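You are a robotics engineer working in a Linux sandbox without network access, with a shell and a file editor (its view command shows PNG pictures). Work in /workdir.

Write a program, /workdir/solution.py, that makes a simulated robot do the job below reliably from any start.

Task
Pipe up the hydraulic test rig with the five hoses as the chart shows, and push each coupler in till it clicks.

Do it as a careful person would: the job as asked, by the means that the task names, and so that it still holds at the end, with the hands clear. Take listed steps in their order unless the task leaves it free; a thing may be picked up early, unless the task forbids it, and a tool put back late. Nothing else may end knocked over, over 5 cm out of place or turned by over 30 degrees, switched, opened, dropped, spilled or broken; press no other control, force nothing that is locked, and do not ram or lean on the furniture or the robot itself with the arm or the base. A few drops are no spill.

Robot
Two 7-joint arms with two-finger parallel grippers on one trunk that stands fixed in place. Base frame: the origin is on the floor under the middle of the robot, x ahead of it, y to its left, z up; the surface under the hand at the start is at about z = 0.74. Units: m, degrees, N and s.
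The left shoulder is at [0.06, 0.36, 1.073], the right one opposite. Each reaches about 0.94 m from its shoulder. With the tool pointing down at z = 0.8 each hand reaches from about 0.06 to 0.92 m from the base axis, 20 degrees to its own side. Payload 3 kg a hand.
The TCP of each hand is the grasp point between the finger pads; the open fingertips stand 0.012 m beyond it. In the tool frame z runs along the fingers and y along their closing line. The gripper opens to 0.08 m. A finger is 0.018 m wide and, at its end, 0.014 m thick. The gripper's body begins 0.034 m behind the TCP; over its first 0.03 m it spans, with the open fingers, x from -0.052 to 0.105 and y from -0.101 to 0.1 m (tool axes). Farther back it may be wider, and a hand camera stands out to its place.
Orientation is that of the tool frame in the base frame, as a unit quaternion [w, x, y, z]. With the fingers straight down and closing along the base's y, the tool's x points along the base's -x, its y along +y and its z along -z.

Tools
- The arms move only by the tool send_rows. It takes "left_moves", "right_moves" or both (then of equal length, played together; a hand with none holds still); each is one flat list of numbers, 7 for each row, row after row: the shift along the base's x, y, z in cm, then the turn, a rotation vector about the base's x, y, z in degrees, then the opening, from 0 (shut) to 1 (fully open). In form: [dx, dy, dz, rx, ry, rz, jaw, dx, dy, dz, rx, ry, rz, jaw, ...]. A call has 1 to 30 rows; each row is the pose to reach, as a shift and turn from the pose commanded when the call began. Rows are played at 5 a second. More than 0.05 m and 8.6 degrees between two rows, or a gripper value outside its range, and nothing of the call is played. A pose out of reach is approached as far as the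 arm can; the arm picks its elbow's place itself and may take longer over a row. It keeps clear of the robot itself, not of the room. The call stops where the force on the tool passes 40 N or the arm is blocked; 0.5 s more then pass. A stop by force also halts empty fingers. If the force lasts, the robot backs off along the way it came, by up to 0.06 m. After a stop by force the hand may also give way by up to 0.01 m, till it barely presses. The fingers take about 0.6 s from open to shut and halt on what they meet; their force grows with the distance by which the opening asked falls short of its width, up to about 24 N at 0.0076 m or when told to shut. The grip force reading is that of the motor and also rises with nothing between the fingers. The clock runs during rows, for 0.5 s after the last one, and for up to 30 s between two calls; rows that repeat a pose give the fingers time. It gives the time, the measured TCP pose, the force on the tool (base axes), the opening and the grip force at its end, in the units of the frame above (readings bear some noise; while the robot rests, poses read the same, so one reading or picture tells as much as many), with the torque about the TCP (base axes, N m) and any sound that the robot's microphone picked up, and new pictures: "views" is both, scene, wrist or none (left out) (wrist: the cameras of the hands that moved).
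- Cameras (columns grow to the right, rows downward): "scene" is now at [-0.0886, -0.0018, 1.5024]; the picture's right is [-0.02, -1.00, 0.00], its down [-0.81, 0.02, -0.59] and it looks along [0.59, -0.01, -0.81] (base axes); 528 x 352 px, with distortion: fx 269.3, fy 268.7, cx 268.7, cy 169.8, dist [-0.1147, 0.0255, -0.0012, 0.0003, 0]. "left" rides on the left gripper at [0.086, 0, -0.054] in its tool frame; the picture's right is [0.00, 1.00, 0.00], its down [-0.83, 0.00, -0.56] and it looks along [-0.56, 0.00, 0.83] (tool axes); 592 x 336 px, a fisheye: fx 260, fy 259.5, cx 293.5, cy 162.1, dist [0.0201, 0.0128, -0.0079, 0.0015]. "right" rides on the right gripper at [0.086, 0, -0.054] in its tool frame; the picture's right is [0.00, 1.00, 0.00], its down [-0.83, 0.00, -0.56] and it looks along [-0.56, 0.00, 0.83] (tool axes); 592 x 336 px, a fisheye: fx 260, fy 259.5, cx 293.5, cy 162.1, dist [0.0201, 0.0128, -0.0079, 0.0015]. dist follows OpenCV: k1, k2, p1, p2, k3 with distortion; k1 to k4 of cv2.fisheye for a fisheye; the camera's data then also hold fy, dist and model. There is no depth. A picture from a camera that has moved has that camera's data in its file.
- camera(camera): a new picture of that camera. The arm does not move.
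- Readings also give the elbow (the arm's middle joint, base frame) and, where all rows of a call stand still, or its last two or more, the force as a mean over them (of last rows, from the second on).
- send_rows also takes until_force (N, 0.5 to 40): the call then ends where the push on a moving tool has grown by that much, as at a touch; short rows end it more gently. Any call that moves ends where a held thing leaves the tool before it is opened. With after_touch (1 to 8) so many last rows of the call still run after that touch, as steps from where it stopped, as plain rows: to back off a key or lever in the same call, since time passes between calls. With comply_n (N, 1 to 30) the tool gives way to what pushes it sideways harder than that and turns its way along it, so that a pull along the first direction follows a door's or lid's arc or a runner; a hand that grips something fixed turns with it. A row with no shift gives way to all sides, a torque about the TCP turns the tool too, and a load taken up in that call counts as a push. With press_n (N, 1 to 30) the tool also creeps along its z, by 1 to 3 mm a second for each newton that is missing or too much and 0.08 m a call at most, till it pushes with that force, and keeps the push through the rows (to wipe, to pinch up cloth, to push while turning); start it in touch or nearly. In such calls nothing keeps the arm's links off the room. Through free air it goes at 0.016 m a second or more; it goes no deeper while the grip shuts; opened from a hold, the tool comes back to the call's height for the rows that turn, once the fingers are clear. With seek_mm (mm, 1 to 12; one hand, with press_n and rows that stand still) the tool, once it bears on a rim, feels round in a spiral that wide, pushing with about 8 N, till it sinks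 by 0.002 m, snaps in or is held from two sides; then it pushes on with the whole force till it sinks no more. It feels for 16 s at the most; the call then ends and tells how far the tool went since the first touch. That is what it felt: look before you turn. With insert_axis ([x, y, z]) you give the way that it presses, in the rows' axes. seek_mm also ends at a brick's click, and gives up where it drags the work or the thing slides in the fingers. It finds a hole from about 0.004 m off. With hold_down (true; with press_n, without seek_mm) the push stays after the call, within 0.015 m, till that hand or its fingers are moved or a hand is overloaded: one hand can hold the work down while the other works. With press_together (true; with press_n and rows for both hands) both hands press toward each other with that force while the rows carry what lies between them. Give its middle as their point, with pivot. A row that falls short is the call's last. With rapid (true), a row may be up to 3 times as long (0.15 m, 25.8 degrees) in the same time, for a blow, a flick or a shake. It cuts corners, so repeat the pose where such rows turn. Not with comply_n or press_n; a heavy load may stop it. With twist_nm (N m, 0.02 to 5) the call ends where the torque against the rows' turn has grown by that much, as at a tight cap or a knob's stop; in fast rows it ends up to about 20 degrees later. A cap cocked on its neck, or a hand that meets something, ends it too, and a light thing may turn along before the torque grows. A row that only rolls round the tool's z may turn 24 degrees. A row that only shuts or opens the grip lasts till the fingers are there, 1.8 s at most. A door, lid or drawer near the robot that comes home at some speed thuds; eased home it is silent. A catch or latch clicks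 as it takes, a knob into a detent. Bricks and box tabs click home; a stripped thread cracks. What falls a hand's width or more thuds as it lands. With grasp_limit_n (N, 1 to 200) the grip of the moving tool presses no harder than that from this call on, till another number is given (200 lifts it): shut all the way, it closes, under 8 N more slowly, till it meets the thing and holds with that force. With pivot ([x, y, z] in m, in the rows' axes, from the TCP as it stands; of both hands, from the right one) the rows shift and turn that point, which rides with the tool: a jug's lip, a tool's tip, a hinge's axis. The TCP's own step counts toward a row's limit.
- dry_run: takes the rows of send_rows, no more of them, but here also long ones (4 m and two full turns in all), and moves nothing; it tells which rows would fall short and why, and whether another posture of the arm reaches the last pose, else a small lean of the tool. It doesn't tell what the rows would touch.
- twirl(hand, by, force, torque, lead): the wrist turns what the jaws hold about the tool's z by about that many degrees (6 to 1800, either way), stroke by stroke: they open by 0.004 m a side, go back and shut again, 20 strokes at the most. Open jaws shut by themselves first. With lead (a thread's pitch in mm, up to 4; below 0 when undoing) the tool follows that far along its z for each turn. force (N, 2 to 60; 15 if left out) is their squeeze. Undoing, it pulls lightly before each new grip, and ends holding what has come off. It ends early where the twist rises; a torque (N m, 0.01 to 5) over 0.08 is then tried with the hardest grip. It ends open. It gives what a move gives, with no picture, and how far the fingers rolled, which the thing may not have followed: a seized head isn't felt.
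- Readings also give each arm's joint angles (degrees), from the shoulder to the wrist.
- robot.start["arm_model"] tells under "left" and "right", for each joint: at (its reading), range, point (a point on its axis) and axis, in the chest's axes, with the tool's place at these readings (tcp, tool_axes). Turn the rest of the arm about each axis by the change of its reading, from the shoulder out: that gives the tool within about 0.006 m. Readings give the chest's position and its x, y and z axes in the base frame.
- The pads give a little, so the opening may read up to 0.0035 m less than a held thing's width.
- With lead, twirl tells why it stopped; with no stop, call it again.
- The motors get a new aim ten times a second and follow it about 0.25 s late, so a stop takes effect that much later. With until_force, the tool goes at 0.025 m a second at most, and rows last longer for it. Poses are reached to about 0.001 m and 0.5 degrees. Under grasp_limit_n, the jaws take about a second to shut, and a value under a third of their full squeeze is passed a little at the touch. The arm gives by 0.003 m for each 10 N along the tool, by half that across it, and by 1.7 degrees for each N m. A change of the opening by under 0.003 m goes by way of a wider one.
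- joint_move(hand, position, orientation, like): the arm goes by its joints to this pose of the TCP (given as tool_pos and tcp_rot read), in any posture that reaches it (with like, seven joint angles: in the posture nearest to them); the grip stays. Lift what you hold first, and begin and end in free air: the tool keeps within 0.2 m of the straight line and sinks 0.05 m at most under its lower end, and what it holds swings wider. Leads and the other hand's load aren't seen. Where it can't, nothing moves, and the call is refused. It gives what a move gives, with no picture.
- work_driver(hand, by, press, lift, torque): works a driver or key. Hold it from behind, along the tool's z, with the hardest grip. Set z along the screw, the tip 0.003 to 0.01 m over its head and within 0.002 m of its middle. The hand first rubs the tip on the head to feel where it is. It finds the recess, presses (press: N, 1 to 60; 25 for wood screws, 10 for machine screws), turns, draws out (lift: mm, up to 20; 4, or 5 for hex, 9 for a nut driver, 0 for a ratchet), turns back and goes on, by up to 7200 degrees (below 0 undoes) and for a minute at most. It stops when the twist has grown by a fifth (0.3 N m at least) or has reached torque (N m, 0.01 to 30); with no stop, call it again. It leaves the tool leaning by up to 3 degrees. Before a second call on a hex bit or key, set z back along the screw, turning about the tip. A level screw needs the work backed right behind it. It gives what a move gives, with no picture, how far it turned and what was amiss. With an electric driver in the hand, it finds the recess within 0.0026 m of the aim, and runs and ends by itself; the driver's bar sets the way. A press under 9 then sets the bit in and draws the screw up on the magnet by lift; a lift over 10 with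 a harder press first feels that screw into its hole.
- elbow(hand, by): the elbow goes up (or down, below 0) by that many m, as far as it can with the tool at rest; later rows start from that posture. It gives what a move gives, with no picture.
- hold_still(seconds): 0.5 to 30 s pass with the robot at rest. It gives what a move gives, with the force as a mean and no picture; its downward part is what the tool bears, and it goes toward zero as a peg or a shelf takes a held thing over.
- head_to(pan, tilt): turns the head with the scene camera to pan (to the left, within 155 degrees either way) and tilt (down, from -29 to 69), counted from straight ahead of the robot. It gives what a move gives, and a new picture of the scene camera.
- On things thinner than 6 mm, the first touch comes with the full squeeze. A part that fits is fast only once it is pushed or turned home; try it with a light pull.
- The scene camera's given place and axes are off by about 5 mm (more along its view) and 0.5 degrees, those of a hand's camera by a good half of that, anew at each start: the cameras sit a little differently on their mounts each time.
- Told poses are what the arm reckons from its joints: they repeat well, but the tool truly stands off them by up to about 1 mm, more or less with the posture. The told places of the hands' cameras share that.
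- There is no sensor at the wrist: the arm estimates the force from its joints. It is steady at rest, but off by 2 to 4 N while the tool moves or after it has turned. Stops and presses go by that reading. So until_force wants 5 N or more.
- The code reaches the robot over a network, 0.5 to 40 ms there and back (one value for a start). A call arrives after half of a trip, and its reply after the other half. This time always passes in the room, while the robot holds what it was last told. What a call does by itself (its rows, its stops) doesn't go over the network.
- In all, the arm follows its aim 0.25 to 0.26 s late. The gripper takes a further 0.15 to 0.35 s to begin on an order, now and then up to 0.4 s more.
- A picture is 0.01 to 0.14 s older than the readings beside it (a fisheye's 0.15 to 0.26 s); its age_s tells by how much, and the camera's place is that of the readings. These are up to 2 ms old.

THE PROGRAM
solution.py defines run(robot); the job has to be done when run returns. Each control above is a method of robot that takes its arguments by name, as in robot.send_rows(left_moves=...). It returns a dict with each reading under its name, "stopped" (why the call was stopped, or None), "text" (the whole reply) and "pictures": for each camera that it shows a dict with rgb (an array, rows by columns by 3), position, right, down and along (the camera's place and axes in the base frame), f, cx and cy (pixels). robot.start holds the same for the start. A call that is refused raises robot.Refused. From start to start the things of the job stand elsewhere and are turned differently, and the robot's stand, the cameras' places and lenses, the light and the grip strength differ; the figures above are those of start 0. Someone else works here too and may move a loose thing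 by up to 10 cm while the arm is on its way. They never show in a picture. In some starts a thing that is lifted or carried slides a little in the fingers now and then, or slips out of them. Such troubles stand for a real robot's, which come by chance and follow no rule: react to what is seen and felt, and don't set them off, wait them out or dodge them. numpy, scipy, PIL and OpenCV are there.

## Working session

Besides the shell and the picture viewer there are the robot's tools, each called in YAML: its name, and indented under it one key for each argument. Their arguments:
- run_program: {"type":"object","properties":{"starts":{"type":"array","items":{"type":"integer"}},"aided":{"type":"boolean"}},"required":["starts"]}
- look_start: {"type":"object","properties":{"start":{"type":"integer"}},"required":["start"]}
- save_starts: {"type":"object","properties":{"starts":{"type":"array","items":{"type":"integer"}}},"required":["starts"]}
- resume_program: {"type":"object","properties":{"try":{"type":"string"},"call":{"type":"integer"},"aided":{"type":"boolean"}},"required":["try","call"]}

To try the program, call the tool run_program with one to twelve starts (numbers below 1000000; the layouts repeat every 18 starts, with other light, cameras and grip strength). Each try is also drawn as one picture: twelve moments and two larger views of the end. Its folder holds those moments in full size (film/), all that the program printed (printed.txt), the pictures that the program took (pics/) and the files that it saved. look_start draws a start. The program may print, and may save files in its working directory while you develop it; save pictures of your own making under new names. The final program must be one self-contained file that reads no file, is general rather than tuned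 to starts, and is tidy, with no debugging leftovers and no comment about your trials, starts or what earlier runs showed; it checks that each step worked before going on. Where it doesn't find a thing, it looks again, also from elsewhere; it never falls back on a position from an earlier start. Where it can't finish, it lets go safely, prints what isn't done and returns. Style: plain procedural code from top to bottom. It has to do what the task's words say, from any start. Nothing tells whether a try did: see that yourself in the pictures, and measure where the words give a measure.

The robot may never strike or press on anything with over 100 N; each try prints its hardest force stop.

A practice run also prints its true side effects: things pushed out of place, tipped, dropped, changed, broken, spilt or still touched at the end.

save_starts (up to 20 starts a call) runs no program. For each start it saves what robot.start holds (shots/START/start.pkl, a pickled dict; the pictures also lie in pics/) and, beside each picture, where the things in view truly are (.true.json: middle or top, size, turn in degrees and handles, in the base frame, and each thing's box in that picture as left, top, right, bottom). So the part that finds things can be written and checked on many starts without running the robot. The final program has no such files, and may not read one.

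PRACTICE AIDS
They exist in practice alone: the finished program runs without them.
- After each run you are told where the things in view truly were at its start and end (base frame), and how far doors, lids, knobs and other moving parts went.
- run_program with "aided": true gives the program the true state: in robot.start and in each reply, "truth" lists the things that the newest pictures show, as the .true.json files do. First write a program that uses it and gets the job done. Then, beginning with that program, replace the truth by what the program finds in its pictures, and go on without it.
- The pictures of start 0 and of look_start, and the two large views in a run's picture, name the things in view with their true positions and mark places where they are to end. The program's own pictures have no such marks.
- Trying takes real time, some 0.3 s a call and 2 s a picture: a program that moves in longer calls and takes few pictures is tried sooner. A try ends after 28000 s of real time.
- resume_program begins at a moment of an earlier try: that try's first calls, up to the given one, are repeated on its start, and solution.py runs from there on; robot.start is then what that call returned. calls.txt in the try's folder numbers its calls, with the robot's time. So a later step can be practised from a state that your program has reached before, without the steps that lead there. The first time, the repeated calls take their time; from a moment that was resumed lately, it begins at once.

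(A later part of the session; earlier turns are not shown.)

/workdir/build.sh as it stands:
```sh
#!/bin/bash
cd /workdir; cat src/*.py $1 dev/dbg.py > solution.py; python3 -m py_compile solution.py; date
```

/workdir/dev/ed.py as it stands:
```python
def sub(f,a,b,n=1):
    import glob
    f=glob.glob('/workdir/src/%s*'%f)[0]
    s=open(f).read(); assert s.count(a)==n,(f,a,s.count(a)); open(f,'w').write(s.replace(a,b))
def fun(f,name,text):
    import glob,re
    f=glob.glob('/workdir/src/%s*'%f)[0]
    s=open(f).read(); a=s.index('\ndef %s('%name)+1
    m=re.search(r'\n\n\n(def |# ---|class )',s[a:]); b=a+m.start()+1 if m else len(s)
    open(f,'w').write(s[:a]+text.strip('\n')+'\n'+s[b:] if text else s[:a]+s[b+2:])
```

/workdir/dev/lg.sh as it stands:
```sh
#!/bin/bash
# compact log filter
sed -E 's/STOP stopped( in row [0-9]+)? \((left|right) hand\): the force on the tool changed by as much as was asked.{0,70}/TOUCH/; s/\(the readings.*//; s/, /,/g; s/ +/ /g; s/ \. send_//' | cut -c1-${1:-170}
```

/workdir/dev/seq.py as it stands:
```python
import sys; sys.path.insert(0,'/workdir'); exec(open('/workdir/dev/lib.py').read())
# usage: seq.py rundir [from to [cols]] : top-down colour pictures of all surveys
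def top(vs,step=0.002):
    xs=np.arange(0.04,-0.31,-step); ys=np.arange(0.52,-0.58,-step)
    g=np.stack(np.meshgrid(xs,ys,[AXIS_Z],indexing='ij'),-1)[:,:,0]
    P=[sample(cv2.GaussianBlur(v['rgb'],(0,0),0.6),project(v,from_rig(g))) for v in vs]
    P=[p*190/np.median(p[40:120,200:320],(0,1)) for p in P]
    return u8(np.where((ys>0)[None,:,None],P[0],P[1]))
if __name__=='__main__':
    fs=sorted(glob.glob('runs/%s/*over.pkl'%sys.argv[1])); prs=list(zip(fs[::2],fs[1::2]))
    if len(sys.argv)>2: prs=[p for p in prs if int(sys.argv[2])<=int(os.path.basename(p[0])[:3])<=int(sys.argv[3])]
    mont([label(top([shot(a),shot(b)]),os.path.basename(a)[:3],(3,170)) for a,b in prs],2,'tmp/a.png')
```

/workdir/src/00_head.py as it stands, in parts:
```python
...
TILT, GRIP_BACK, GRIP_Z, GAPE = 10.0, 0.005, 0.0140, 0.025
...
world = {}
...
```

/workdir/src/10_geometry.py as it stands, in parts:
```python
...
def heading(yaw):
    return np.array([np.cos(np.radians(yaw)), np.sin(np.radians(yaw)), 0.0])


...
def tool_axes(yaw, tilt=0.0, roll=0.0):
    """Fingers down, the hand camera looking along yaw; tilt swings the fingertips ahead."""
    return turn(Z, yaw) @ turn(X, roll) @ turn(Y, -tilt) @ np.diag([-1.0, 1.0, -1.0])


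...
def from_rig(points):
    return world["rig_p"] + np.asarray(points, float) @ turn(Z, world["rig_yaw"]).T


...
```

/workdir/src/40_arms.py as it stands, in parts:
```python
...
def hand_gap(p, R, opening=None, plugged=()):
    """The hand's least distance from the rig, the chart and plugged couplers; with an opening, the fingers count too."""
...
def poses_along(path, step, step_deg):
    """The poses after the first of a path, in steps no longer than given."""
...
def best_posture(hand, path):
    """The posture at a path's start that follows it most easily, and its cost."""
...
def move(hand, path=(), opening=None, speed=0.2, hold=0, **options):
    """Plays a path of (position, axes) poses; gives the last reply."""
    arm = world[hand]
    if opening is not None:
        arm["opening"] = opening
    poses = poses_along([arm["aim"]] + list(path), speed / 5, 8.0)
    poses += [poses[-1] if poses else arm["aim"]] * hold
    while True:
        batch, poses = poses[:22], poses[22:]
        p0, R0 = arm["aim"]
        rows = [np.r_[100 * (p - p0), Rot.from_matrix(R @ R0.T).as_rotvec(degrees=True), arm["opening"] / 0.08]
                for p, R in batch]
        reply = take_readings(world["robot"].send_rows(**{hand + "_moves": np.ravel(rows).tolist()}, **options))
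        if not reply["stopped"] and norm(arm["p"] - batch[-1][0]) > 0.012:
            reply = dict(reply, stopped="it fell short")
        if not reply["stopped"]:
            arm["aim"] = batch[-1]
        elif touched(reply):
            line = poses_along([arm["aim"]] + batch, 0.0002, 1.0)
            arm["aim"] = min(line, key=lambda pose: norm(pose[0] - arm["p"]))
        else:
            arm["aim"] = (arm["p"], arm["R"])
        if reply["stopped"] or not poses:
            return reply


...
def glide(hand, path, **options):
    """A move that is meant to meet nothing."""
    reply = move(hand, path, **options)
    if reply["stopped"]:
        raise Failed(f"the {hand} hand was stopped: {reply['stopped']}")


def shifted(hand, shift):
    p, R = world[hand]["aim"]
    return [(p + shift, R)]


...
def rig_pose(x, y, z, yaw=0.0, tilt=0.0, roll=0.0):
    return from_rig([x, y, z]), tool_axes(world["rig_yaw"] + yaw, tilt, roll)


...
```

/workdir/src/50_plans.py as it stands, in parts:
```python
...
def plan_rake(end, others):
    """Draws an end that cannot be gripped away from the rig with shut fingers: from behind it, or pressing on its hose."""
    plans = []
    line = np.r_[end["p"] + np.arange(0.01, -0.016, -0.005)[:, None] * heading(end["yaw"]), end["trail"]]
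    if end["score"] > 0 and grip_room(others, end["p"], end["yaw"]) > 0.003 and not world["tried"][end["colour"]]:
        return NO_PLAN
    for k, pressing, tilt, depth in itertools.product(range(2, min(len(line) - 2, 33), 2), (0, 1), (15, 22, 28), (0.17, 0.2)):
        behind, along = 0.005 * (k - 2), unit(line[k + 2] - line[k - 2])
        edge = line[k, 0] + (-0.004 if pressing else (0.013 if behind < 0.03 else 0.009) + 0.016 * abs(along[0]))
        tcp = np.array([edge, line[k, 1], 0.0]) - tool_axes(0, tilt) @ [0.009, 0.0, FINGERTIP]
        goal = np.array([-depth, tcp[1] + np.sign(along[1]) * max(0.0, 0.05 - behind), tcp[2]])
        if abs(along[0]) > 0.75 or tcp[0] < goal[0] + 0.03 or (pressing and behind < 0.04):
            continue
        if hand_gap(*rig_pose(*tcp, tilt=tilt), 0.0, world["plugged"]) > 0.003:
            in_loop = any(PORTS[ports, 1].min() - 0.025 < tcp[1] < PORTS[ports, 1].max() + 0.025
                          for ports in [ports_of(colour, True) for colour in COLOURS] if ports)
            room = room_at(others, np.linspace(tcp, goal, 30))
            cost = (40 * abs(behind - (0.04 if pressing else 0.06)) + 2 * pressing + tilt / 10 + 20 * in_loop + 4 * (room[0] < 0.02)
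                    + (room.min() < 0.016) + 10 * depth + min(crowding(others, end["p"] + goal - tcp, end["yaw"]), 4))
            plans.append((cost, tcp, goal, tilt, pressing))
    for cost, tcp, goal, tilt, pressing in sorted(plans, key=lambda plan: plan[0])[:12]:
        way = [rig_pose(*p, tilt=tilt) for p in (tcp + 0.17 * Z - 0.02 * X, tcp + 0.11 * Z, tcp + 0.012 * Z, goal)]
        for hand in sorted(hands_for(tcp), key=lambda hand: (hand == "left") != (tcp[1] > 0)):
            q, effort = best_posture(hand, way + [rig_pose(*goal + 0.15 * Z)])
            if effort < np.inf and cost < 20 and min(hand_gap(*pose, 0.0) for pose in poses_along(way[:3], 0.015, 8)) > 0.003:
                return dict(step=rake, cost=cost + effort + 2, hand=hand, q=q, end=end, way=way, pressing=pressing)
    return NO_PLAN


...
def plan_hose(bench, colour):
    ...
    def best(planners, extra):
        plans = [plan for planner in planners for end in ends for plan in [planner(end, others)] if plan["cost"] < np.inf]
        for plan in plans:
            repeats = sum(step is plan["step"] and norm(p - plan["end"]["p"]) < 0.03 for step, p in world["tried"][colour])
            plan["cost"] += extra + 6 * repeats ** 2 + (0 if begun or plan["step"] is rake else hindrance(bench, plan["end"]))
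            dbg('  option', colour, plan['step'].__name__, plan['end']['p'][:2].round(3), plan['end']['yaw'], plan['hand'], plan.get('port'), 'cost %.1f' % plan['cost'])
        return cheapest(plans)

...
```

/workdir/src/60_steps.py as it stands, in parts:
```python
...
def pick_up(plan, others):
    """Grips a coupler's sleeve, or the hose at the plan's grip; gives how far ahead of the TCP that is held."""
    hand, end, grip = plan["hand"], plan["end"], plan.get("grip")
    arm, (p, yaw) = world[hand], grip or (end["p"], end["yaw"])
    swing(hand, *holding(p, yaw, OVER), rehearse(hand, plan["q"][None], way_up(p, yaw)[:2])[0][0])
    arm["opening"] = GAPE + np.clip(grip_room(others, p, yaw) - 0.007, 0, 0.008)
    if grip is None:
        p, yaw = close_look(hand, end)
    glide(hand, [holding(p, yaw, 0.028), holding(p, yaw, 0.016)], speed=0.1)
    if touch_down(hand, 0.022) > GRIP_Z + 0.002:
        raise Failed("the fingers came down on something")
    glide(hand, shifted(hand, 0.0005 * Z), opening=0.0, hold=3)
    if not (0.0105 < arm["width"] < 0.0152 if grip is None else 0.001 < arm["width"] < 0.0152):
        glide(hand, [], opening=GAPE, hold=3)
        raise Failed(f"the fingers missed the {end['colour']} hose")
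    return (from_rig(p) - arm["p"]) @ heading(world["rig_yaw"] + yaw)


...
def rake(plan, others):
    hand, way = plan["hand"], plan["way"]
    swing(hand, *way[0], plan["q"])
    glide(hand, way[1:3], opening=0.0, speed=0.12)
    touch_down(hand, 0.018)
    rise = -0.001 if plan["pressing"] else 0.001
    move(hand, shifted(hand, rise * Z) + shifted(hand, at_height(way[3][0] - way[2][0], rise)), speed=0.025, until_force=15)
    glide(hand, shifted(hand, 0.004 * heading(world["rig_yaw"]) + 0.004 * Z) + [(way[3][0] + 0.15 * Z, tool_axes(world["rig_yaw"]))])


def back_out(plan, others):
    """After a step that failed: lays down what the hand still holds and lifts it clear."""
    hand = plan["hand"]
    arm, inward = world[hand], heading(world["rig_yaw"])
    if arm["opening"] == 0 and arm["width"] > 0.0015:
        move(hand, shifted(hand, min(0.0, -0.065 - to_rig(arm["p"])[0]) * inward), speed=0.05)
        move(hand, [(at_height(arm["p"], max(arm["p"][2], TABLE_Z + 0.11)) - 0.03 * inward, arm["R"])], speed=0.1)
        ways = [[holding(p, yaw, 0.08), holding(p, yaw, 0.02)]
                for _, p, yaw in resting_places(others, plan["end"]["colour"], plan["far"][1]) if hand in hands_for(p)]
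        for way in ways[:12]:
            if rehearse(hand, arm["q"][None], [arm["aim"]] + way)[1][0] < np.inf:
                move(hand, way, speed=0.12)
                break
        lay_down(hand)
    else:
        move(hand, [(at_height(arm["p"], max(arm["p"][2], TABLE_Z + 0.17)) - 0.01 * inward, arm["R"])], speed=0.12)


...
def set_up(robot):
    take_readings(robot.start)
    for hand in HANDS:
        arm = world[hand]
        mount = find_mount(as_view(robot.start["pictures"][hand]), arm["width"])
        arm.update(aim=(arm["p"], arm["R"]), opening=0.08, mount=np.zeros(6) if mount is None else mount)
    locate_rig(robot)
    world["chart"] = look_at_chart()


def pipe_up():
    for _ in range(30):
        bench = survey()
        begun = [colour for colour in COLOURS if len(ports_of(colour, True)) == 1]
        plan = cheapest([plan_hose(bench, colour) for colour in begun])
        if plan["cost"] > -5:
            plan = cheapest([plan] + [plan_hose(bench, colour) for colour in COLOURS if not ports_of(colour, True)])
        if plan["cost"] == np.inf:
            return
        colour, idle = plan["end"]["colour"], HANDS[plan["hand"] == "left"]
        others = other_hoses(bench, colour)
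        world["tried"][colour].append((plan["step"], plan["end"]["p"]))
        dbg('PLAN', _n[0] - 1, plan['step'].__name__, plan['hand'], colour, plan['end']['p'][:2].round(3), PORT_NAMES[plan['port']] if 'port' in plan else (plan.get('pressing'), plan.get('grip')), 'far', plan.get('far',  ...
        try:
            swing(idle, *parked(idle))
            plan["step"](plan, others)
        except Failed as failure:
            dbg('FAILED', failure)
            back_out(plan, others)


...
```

View /workdir/runs/011_start1/film.png

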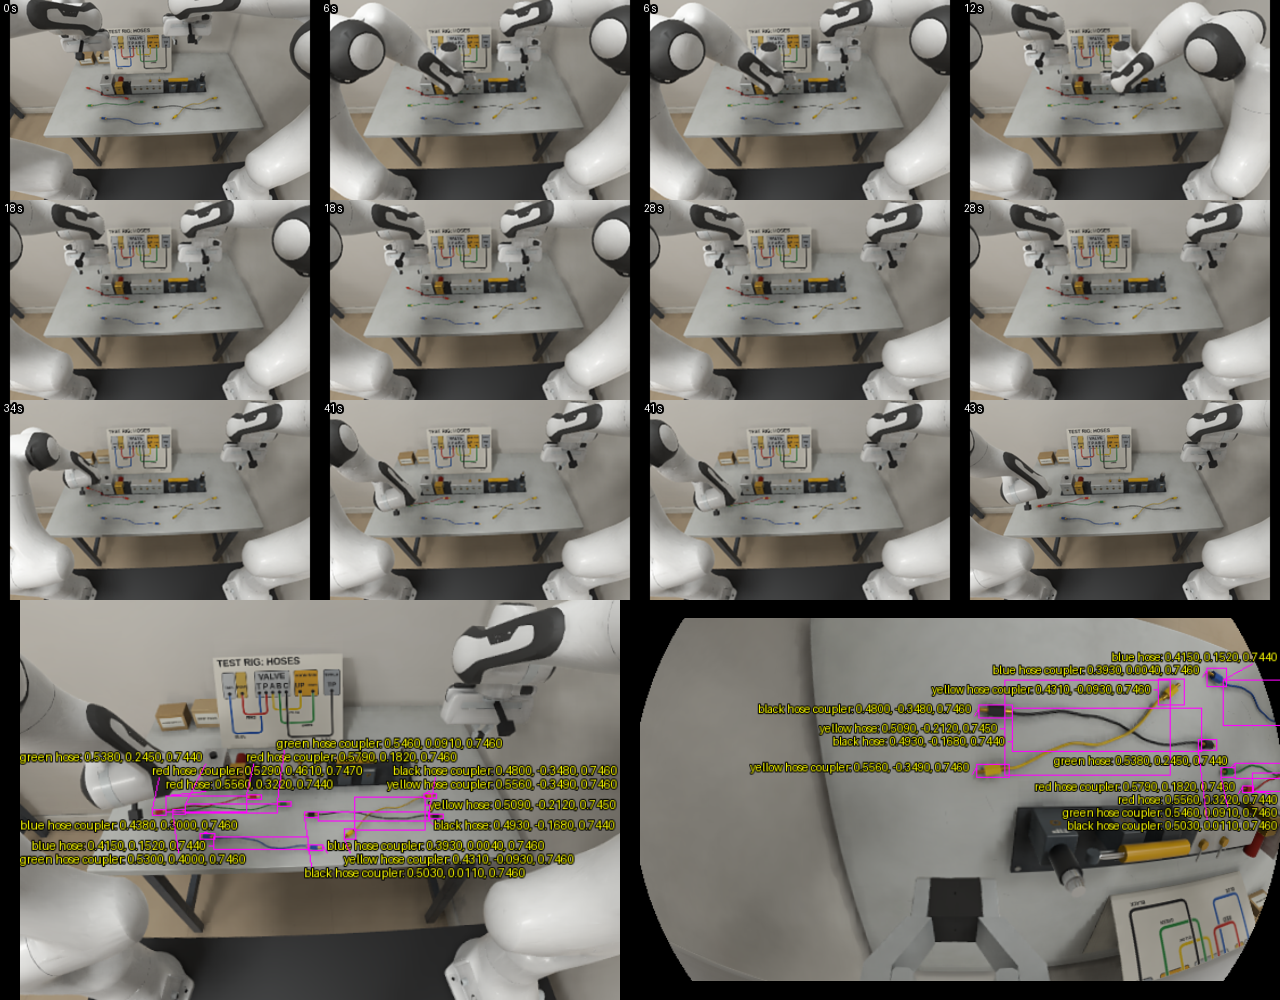

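```bash
cd /workdir && grep option runs/011_start1/log.txt; python3 - <<'E'
exec(open('/workdir/dev/ed.py').read())
sub('50','''            q, effort = best_posture(hand, way + [rig_pose(*goal + 0.15 * Z)])
            if effort < np.inf and cost < 20 and min(hand_gap(*pose, 0.0) for pose in poses_along(way[:3], 0.015, 8)) > 0.003:
''','''            if cost > 20 or min(hand_gap(*pose, 0.0, world["plugged"]) for pose in poses_along(way, 0.015, 8)) < 0.003:
                break
            q, effort = best_posture(hand, way + [rig_pose(*goal + 0.15 * Z)])
            if effort < np.inf:
''')
sub('50','step is plan["step"] and','step == plan["step"].__name__ and')
sub('60','append((plan["step"], plan','append((plan["step"].__name__, plan')
sub('60','''    glide(hand, shifted(hand, 0.004 * heading(world["rig_yaw"]) + 0.004 * Z) + [(way[3][0] + 0.15 * Z, tool_axes(world["rig_yaw"]))])
''','''    upright = world[hand]["p"] + 0.15 * Z, tool_axes(world["rig_yaw"], TILT)
    glide(hand, shifted(hand, 0.004 * heading(world["rig_yaw"]) + 0.004 * Z) + [upright])
''')
sub('60','''    return (from_rig(p) - arm["p"]) @''','''    arm["holds"] = True
    return (from_rig(p) - arm["p"]) @''')
sub('60','''    if arm["opening"] == 0 and arm["width"] > 0.0015:''','''    if arm["holds"] and arm["width"] > 0.0015:''')
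sub('40','''        arm["opening"] = opening
''','''        arm.update(opening=opening, holds=False)
''')
sub('60','opening=0.08, mount','opening=0.08, holds=False, mount')
E
sed -i 's/^        raise$//' dev/dbg.py; ./build.sh
```

```text
[21 c21]   option blue connect [-0.172  0.244] 81.0 left 0 cost 4.7
[21 c21]   option blue connect [-0.217 -0.049] -99.0 left 0 cost 4.3
[21 c21]   option red rake [0.064 0.388] 69.0 left None cost -10.1
[21 c21]   option yellow connect [-0.177 -0.152] 129.0 right 7 cost 3.8
[21 c21]   option green rake [-0.065  0.034] -87.0 left None cost 14.5
[21 c21]   option green relay [-0.081  0.344] 96.0 left None cost 13.6
[21 c21]   option black connect [-0.131 -0.405] -93.0 right 9 cost 8.3
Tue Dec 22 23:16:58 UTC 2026
```

run_program:
  starts: [0,1,4,11]
  aided: true

```text
start 0: the program ran to its end; ended at 843 s after 448 calls; force stops 2, the hardest at 40 N; side effects: none; picture: runs/012_start0/film.png
truly, at the start (base frame, m): blue hose middle [0.301, 0.231, 0.744]; blue hose coupler middle [0.307, 0.381, 0.746], turned 51.0 degrees; blue hose coupler middle [0.295, 0.081, 0.746], turned 55.0 degrees; red hose middle [0.456, 0.225, 0.749]; red hose coupler middle [0.451, 0.366, 0.746], turned 53.0 degrees; red hose coupler middle [0.465, 0.086, 0.746], turned -51.0 degrees; yellow hose middle [0.413, -0.227, 0.744]; yellow hose coupler middle [0.378, -0.086, 0.746], turned 74.0 degrees; yellow hose coupler middle [0.447, -0.368, 0.746], turned 65.0 degrees; green hose middle [0.483, 0.307, 0.744]; green hose coupler middle [0.511, 0.459, 0.746], turned 35.0 degrees; green hose coupler middle [0.454, 0.155, 0.746], turned -17.0 degrees; black hose middle [0.302, -0.221, 0.744]; black hose coupler middle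 [0.332, -0.044, 0.746], turned 52.0 degrees; black hose coupler middle [0.271, -0.398, 0.746], turned 86.0 degrees; hose chart middle [0.761, 0.026, 0.873], turned -96.0 degrees
truly, at the end (base frame, m): blue hose middle [0.291, 0.233, 0.744]; blue hose coupler middle [0.307, 0.381, 0.746], turned 49.0 degrees; blue hose coupler middle [0.281, 0.085, 0.746], turned 102.0 degrees; red hose middle [0.43, 0.152, 0.784]; red hose coupler middle [0.5, 0.093, 0.789], turned 85.0 degrees; red hose coupler middle [0.499, 0.225, 0.79], turned -123.0 degrees; yellow hose middle [0.428, -0.016, 0.789]; yellow hose coupler middle [0.5, -0.094, 0.79], turned 5.0 degrees; yellow hose coupler middle [0.5, 0.056, 0.79], turned 91.0 degrees; green hose middle [0.41, -0.071, 0.764]; green hose coupler middle [0.352, 0.058, 0.75], turned -159.0 degrees; green hose coupler middle [0.501, -0.164, 0.79], turned 99.0 degrees; black hose middle [0.293, -0.219, 0.744]; black hose coupler middle [0.295, -0.04, 0.746], turned 91.0 degrees; black hose coupler middle [0.271, -0.398, 0.746], turned 84.0 degrees; hose chart middle [0.761, 0.026, 0.873], turned -96.0 degrees
Not connected: TANK, T, B, C, TIP

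start 1: the program ran to its end; ended at 429 s after 266 calls; force stops 0; side effects: none; picture: runs/012_start1/film.png
truly, at the start (base frame, m): blue hose middle [0.415, 0.152, 0.744]; blue hose coupler middle [0.438, 0.3, 0.746], turned 44.0 degrees; blue hose coupler middle [0.393, 0.004, 0.746], turned 49.0 degrees; red hose middle [0.616, 0.316, 0.747]; red hose coupler middle [0.675, 0.444, 0.746], turned 5.0 degrees; red hose coupler middle [0.577, 0.182, 0.746], turned 119.0 degrees; yellow hose middle [0.509, -0.212, 0.745]; yellow hose coupler middle [0.431, -0.093, 0.746], turned 18.0 degrees; yellow hose coupler middle [0.556, -0.349, 0.746], turned 169.0 degrees; green hose middle [0.538, 0.246, 0.744]; green hose coupler middle [0.53, 0.4, 0.746], turned 51.0 degrees; green hose coupler middle [0.546, 0.091, 0.746], turned 89.0 degrees; black hose middle [0.493, -0.168, 0.744]; black hose coupler middle [0.503, 0.011, 0.746], turned 67.0 degrees; black hose coupler middle [0.48, -0.348, 0.746], turned 82.0 degrees
truly, at the end (base frame, m): blue hose middle [0.532, 0.205, 0.775]; blue hose coupler middle [0.601, 0.13, 0.789], turned -75.0 degrees; blue hose coupler middle [0.6, 0.294, 0.79], turned 94.0 degrees; red hose middle [0.616, 0.316, 0.747]; red hose coupler middle [0.675, 0.444, 0.746], turned 5.0 degrees; red hose coupler middle [0.577, 0.182, 0.746], turned 119.0 degrees; yellow hose middle [0.533, -0.028, 0.777]; yellow hose coupler middle [0.601, -0.095, 0.79], turned 50.0 degrees; yellow hose coupler middle [0.601, 0.056, 0.79], turned 92.0 degrees; green hose middle [0.529, -0.073, 0.78]; green hose coupler middle [0.6, -0.164, 0.79], turned -92.0 degrees; green hose coupler middle [0.601, 0.019, 0.789],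 turned 129.0 degrees; black hose middle [0.532, -0.147, 0.778]; black hose coupler middle [0.601, -0.018, 0.79], turned -86.0 degrees; black hose coupler middle [0.601, -0.27, 0.789], turned -118.0 degrees
Not connected: PUMP, P

start 4: the program ran to its end; ended at 751 s after 417 calls; force stops 1, the hardest at 40 N; side effects: none; picture: runs/012_start4/film.png
truly, at the start (base frame, m): blue hose middle [0.379, 0.343, 0.744]; blue hose coupler middle [0.4, 0.492, 0.746], turned 7.0 degrees; blue hose coupler middle [0.356, 0.195, 0.746], turned 138.0 degrees; red hose middle [0.525, 0.261, 0.744]; red hose coupler middle [0.528, 0.401, 0.746], turned 42.0 degrees; red hose coupler middle [0.523, 0.121, 0.746], turned 55.0 degrees; yellow hose middle [0.517, -0.086, 0.744]; yellow hose coupler middle [0.5, 0.058, 0.746], turned 67.0 degrees; yellow hose coupler middle [0.534, -0.23, 0.746], turned 58.0 degrees; green hose middle [0.391, 0.222, 0.744]; green hose coupler middle [0.335, 0.364, 0.747], turned -55.0 degrees; green hose coupler middle [0.419, 0.07, 0.746], turned 26.0 degrees; black hose middle [0.424, -0.178, 0.744]; black hose coupler middle [0.422, 0.002, 0.746], turned 63.0 degrees; black hose coupler middle [0.426, -0.358, 0.746], turned 96.0 degrees; hose chart middle [0.816, 0.067, 0.873], turned -92.0 degrees
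truly, at the end (base frame, m): blue hose middle [0.407, 0.202, 0.761]; blue hose coupler middle [0.551, 0.18, 0.79], turned -14.0 degrees; blue hose coupler middle [0.267, 0.238, 0.727], turned 143.0 degrees; red hose middle [0.433, 0.214, 0.764]; red hose coupler middle [0.35, 0.107, 0.746], turned 44.0 degrees; red hose coupler middle [0.55, 0.275, 0.789], turned -112.0 degrees; yellow hose middle [0.481, 0.024, 0.781]; yellow hose coupler middle [0.55, -0.045, 0.79], turned 88.0 degrees; yellow hose coupler middle [0.551, 0.106, 0.79], turned 91.0 degrees; green hose middle [0.481, -0.02, 0.782]; green hose coupler middle [0.551, -0.115, 0.789], turned -93.0 degrees; green hose coupler middle [0.551, 0.069, 0.79], turned -89.0 degrees; black hose middle [0.486, -0.097, 0.772]; black hose coupler middle [0.551, 0.032, 0.79], turned -89.0 degrees; black hose coupler middle [0.551, -0.22, 0.79], turned -92.0 degrees; hose chart middle [0.816, 0.067, 0.873], turned -92.0 degrees
Not connected: TANK, P

start 11: the program ran to its end; ended at 627 s after 378 calls; force stops 1, the hardest at 40 N; side effects: none; picture: runs/012_start11/film.png
truly, at the start (base frame, m): blue hose middle [0.573, 0.388, 0.744]; blue hose coupler middle [0.549, 0.536, 0.746], turned 82.0 degrees; blue hose coupler middle [0.597, 0.24, 0.746], turned 115.0 degrees; red hose middle [0.494, 0.227, 0.744]; red hose coupler middle [0.569, 0.346, 0.751], turned 12.0 degrees; red hose coupler middle [0.432, 0.102, 0.746], turned 101.0 degrees; yellow hose middle [0.603, -0.142, 0.744]; yellow hose coupler middle [0.567, -0.002, 0.746], turned 75.0 degrees; yellow hose coupler middle [0.639, -0.283, 0.746], turned 66.0 degrees; green hose middle [0.527, 0.275, 0.745];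 green hose coupler middle [0.544, 0.43, 0.746], turned 150.0 degrees; green hose coupler middle [0.507, 0.121, 0.746], turned -29.0 degrees; black hose middle [0.573, -0.063, 0.744]; black hose coupler middle [0.602, 0.115, 0.746], turned 56.0 degrees; black hose coupler middle [0.542, -0.24, 0.746], turned 86.0 degrees
truly, at the end (base frame, m): blue hose middle [0.582, 0.257, 0.775]; blue hose coupler middle [0.651, 0.345, 0.79], turned -5.0 degrees; blue hose coupler middle [0.651, 0.18, 0.79], turned 174.0 degrees; red hose middle [0.581, 0.202, 0.778]; red hose coupler middle [0.651, 0.275, 0.79], turned -10.0 degrees; red hose coupler middle [0.65, 0.143, 0.79], turned -90.0 degrees; yellow hose middle [0.581, 0.023, 0.78]; yellow hose coupler middle [0.651, 0.106, 0.789], turned -84.0 degrees; yellow hose coupler middle [0.65, -0.045, 0.79], turned 65.0 degrees; green hose middle [0.582, -0.028, 0.782]; green hose coupler middle [0.651, 0.069, 0.79], turned -90.0 degrees; green hose coupler middle [0.651, -0.115, 0.79], turned -91.0 degrees; black hose middle [0.585, -0.096, 0.774]; black hose coupler middle [0.651, 0.032, 0.79], turned -89.0 degrees; black hose coupler middle [0.651, -0.22, 0.79], turned -93.0 degrees; hose chart middle [0.955, 0.014, 0.873], turned -90.0 degrees
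All ten couplers are in.
```

```bash
cd /workdir; cat > dev/sm.sh <<'E'
#!/bin/bash
# summary of runs
for d in "$@"; do echo "== $d"; grep -E "PLAN|FAILED|GAVE|CRASH|Error|RESULT|40 N \(the readings are from after the stop\); the commanded pose is now the measured one$|NOTE" runs/$d/log.txt | grep -v ' \. ' | sed -E 's/\[ *(-?[0-9.]+) +(-?[0-9.]+) *\]/(\1,\2)/2g; s/PLAN //; s/array//; s/far \(1\.,0\.\) //; s/ hand was stopped: stopped in row/ stop/; s/\(the readings.*//; s/0\././g' | cut -c1-130; done
E
chmod +x dev/sm.sh; dev/sm.sh 012_start0 012_start4; python3 dev/seq.py 012_start0 0 200
```

```text
== 012_start0
[22 c21] 7 rake right red [-.046  .03 ] (0, None) cost -8.4
[59 c32] 9 connect right yellow [-.132 -.144] UP far (-.18,.04) cost 5.2
[115 c57] FAILED the yellow coupler has slid in the fingers
[131 c68] 15 connect right yellow [-.096 -.158] UP far (-.18,.04) cost 5.1
[182 c91] 19 relay left red [-.187  .044] (None, (([-.17516942,  .07681696,  .0065    ]), -10.99999999999996)) far (-.071,.276) co
[216 c106] 21 connect left red [-.165 -.021] PUMP far (-.16,-.021) cost 5.4
[264 c129] 25 relay left red [-.234  .025] (None, (([-.19012583,  .06994106,  .0065    ]), -158.99999999999997)) far (-.014,.158) 
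[292 c144] 27 relay left red [-.194  .013] (None, (([-.18523086,  .07748693,  .0065    ]), -134.0)) far (-.015,.157) cost -19.6
[304 c148] FAILED the fingers did not meet the bench
[313 c154] 29 rake right red [-.194  .013] (0, None) cost -13.8
[332 c164] 31 relay left yellow [-.281 -.14 ] (None, (([-.246047  , -.13782821,  .0065    ]), -174.37611739698414)) far (-.01,-.13
[363 c179] 33 connect right yellow [-.149  .047] A far (-.149,.047) cost -29.6
[396 c201] FAILED the yellow coupler has slid in the fingers
[412 c213] 39 connect right yellow [-.164  .04 ] A far (-.164,.04) cost -23.3
[446 c236] 43 rake right red [-.21   .035] (0, None) cost -7.5
[464 c246] 45 connect left red [-.215  .058] P far (-.215,.058) cost -25.6
[475 c252] FAILED the fingers came down on something
[483 c258] 48 connect left red [-.214  .061] P far (-.214,.061) cost -2.3
[493 c264] FAILED the fingers came down on something
[501 c270] 51 relay left red [-.214  .06 ] (None, None) far (-.021,.156) cost -21.2
[512 c276] FAILED the fingers came down on something
[520 c282] 54 relay left red [-.214  .06 ] (None, None) far (-.022,.156) cost -15.2
[531 c288] FAILED the fingers came down on something
[539 c294] 57 connect left red [-.214  .061] P far (-.214,.061) cost -2.4
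[562 c300] FAILED the fingers came down on something
[570 c306] 60 relay left red [-.214  .06 ] (None, (([-.19908608,  .13779513,  .0065    ]), -157.99541444781957)) far (-.022,.156) 
[610 c321] 62 relay left red [-.142 -.013] (None, (([-.14985345,  .02086808,  .0065    ]), -74.00000000000001)) far (-.007,.16) co
[620 c325] FAILED the fingers did not meet the bench
[627 c331] 64 rake left red [-.142 -.015] (0, None) cost -17.6
[646 c341] 66 connect left red [-.172 -.007] P far (-.172,-.007) cost -23.2
[678 c363] 70 rake right green [-.059  .099] (1, None) cost 17.0
[715 c374] 72 connect right green [-.141  .099] DOWN far (-.16,.001) cost 2.8
[770 c398] 76 connect right green [-.17  -.004] B far (-.17,-.004) cost -29.5
[810 c426] FAILED the green coupler does not go into B
[828 c438] 84 connect right green [-.16   .006] B far (-.16,.006) cost -23.4
[835 c442] FAILED the green coupler does not lie where it did
[843 c448] RESULT ['TANK', 'T', 'B', 'C', 'TIP']
== 012_start4
[23 c21] 7 rake right yellow [-.061 -.048] (0, None) cost -12.0
[51 c32] 9 rake right red [-.04   .012] (0, None) cost -9.3
[80 c43] 11 connect right black [-.136 -.466] TIP far (-.18,-.058) cost 7.5
[129 c68] 15 rake right black [-.214 -.029] (0, None) cost -11.4
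[145 c78] 17 rake right black [-.223 -.039] (0, None) cost -4.3
[169 c88] 19 connect left blue [-.161  .386] T far (-.16,.286) cost 1.3
[211 c111] 23 relay left blue [-.192  .273] (None, (([-.18024687,  .24016481,  .0065    ]), 117.0)) far (-.037,.051) cost -2.2
[242 c127] 25 relay left blue [-.157  .287] (None, None) far (-.037,.051) cost -22.1
[275 c146] 28 relay left blue [-.159  .286] (None, None) far (-.038,.051) cost -16.0
[310 c165] 31 rake right black [-.203 -.069] (0, None) cost -11.8
[330 c175] 33 relay left black [-.217 -.073] (None, (([-.20881728, -.10739951,  .0065    ]), 105.00000000000003)) far (-.027,-.334
[363 c190] 35 connect right black [-.159 -.052] C far (-.159,-.052) cost -28.2
[397 c212] 39 relay left blue [-.161  .287] (None, None) far (-.038,.052) cost 2.1
[432 c231] 42 connect left red [-.204  .011] PUMP far (-.2,.004) cost 8.5
[461 c242] FAILED the red coupler has slid in the fingers
[478 c254] 46 connect right yellow [-.197 -.024] UP far (-.18,.04) cost 1.3
[519 c277] 50 connect right yellow [-.221  .02 ] A far (-.221,.02) cost -29.5
[553 c299] 54 relay left green [-.143  .408] (None, None) far (-.199,.126) cost 1.0
[585 c317] 57 rake left blue [-.281  .12 ] (0, None) cost -8.7
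[602 c327] 59 connect right green [-.213  .087] DOWN far (-.18,-.008) cost 1.1
[638 c350] 63 connect right green [-.225 -.021] B far (-.225,-.021) cost -29.5
[672 c372] 67 rake left blue [-.281  .126] (0, None) cost -2.8
[692 c382] 69 connect left red [-.118  .371] PUMP far (-.2,.004) cost 4.3
[731 c405] 73 connect left red [-.209  .004] P far (-.209,.004) cost -23.1
[743 c411] FAILED the fingers did not meet the bench
[751 c417] RESULT ['TANK', 'P']
```

```bash
cd /workdir && sed -i 's/for a,b in prs\],2,/for a,b in prs],3,/' dev/seq.py && python3 dev/seq.py 012_start0 0 200
```

```text
(no output)
```

View /workdir/tmp/a.png

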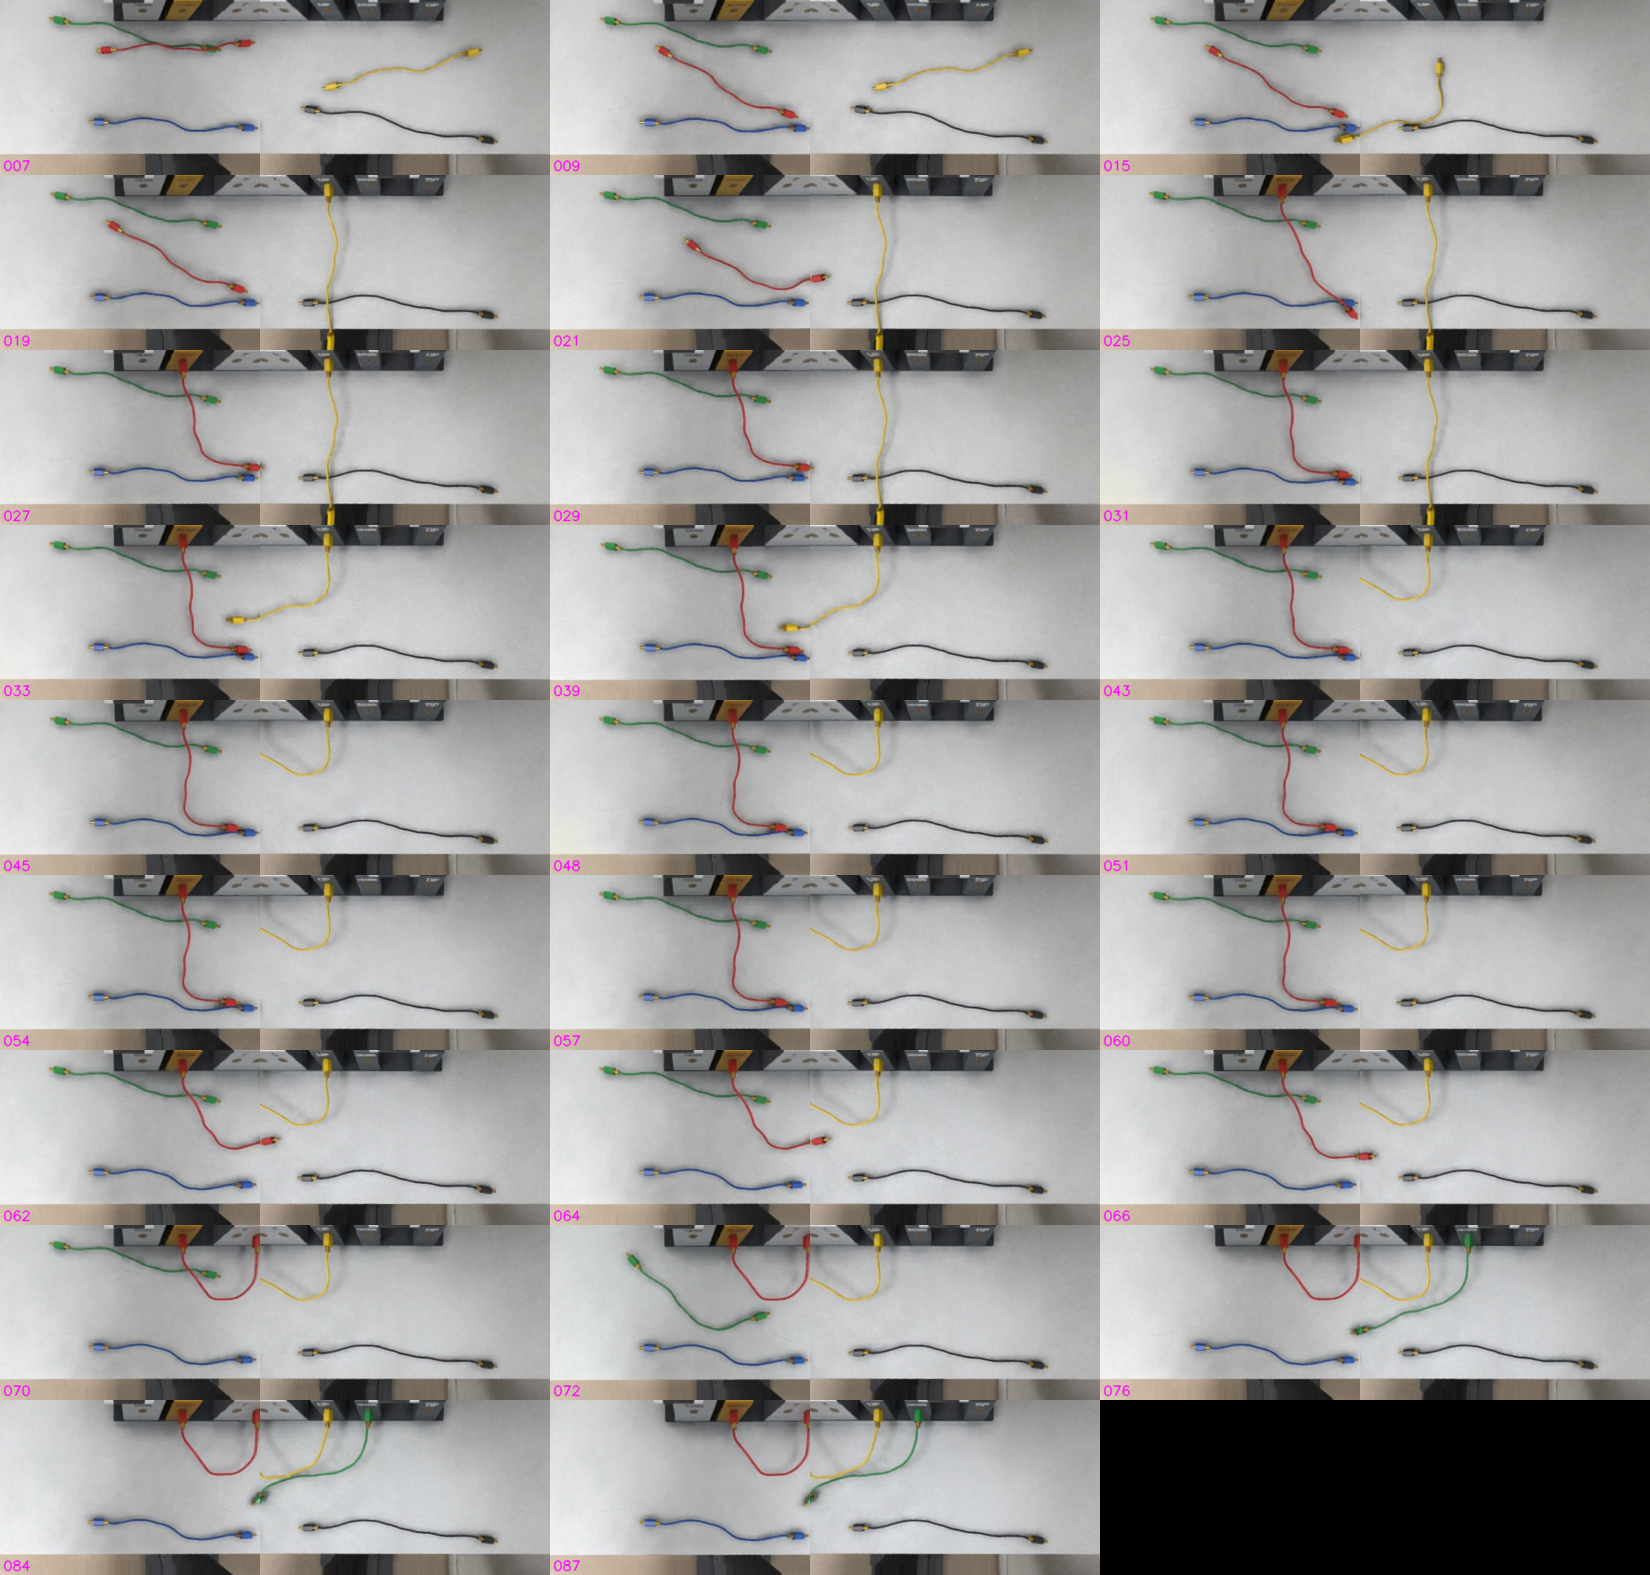

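```bash
cd /workdir && python3 dev/seq.py 012_start4 0 200; dev/sm.sh 012_start1 012_start11; for s in 0 4; do grep -B3 "did not meet" runs/012_start$s/log.txt | dev/lg.sh; done; grep -h "40 N" runs/012_start*/log.txt | dev/lg.sh
```

```text
== 012_start1
[20 c20] 7 connect right yellow [-.177 -.152] UP far (-.16,.05) cost 3.8
[61 c43] 11 connect right yellow [-.168  .043] A far (-.168,.043) cost -29.6
[94 c65] 15 connect right black [-.131 -.405] TIP far (-.16,-.05) cost 2.8
[138 c88] 19 connect right black [-.151 -.054] C far (-.151,-.054) cost -29.6
[178 c116] 24 connect left blue [-.217 -.049] TANK far (-.18,.037) cost 4.3
[228 c145] 29 relay left blue [-.281  .229] (None, (([-.24620206,  .23468947,  .0065    ]), -173.40698345896968)) far (-.014,.235)
[256 c160] 31 connect left blue [-.195  .036] T far (-.195,.036) cost -29.5
[288 c182] 35 relay left green [-.08   .344] (None, None) far (-.064,.064) cost 9.1
[321 c200] 38 connect right green [-.163 -.145] DOWN far (-.18,-.008) cost 1.2
[368 c229] 43 relay right green [-.281 -.227] (None, (([-.2463655 , -.21944547,  .0065    ]), -172.381458338559)) far (-.013,-.215
[398 c244] 45 connect right green [-.175  .009] B far (-.175,.009) cost -29.6
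[429 c266] RESULT ['PUMP', 'P']
== 012_start11
[23 c21] 7 rake right yellow [-.092 -.108] (0, None) cost -13.6
[48 c32] 9 connect right yellow [-.055 -.347] UP far (-.2,.026) cost 6.9
[89 c55] 13 connect right black [-.122 -.332] TIP far (-.18,-.058) cost 2.9
[130 c78] 17 relay right black [-.153 -.128] (None, (([-.17509907, -.15532291,  .0065    ]), 61.000000000000085)) far (-.015,-.334
[156 c93] 19 connect right black [-.152 -.041] C far (-.152,-.041) cost -29.6
[167 c99] FAILED the fingers did not meet the bench
[175 c105] 22 connect right black [-.152 -.043] C far (-.152,-.043) cost -23.6
[207 c127] 26 rake left red [-.091  .237] (0, None) cost -12.9
[233 c137] 28 relay left yellow [-.281 -.106] (None, (([-.24603109, -.1078535 ,  .0065    ]), -178.94174501352995)) far (-.012,-.1
[263 c152] 30 relay left yellow [-.194  .038] (None, (([-.18164415,  .00591793,  .0065    ]), 98.07913546197798)) far (-.011,-.132
[294 c167] 32 connect right yellow [-.196  .026] A far (-.196,.026) cost -28.1
[305 c173] FAILED the fingers came down on something
[312 c179] 35 connect right yellow [-.197  .026] A far (-.197,.026) cost -22.4
[360 c214] 42 connect right green [-.155  .029] DOWN far (-.16,.001) cost 1.6
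[398 c237] 46 relay left green [-.222 -.022] (None, (([-.20420986, -.0526394 ,  .0065    ]), 123.99999999999997)) far (-.015,-.214
[429 c252] 48 connect right green [-.177 -.006] B far (-.177,-.006) cost -29.5
[464 c274] 52 connect left blue [-.109  .423] TANK far (-.18,.037) cost 1.1
[503 c297] 56 connect left blue [-.206  .039] T far (-.206,.039) cost -29.5
[542 c323] 61 connect left red [-.162  .236] PUMP far (-.2,.004) cost 1.6
[579 c346] 65 connect left red [-.209  .004] P far (-.209,.004) cost -29.5
[627 c378] RESULT []
[300 c146] . joint l [-182.2,81.4,129.0] F [0.9,2.4,0.0] w 0.0 17.6 q 1 -10 41 163 35 30 -125 
[302 c147] l [-182.0,80.9,30.0] F [0.3,1.9,-0.1] w 0.0259 0.0 q 6 17 30 162 15 5 -114 
[304 c148] l [-181.3,81.1,13.4] F [0.5,0.3,0.0] w 0.0259 0.0 q 9 21 27 161 14 2 -114 STOP stopped in row 9 (left hand): the force on the tool passed its limit at 40 N 
[304 c148] FAILED the fingers did not meet the bench
--
[616 c323] . joint l [-151.3,25.8,128.8] F [0.0,-0.9,-1.2] w 0.0 18.5 q -4 -2 49 160 26 14 -53 
[618 c324] l [-151.4,25.6,30.1] F [-0.5,-0.6,-0.9] w 0.033 0.0 q 22 21 15 157 -11 -5 -27 
[620 c325] l [-150.5,25.7,13.4] F [-0.1,1.2,-0.6] w 0.033 0.0 q 26 25 12 155 -10 -8 -28 STOP stopped in row 10 (left hand): the force on the tool passed its limit at 40 N
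[620 c325] FAILED the fingers did not meet the bench
[739 c409] fit red [-1. 1.2 -0. 0.9 0.2 -0.4] sharp 2.17 tone 0.98 0.79
[740 c410] l [-204.9,8.9,29.7] F [0.7,-5.0,0.5] w 0.033 0.1 q 11 20 26 157 16 5 -100 
[743 c411] l [-204.4,9.2,13.6] F [-0.5,0.5,-2.1] w 0.033 0.0 q 13 23 24 156 14 2 -100 STOP stopped in row 9 (left hand): the force on the tool passed its limit at 40 N 
[743 c411] FAILED the fingers did not meet the bench
[304 c148] l [-181.3,81.1,13.4] F [0.5,0.3,0.0] w 0.0259 0.0 q 9 21 27 161 14 2 -114 STOP stopped in row 9 (left hand): the force on the tool passed its limit at 40 N 
[620 c325] l [-150.5,25.7,13.4] F [-0.1,1.2,-0.6] w 0.033 0.0 q 26 25 12 155 -10 -8 -28 STOP stopped in row 10 (left hand): the force on the tool passed its limit at 40 N
[167 c99] r [-153.1,-50.3,13.2] F [0.9,-1.1,0.9] w 0.033 0.1 q 25 41 16 116 -8 18 -46 STOP stopped in row 9 (right hand): the force on the tool passed its limit at 40 N 
[743 c411] l [-204.4,9.2,13.6] F [-0.5,0.5,-2.1] w 0.033 0.0 q 13 23 24 156 14 2 -100 STOP stopped in row 9 (left hand): the force on the tool passed its limit at 40 N 
```

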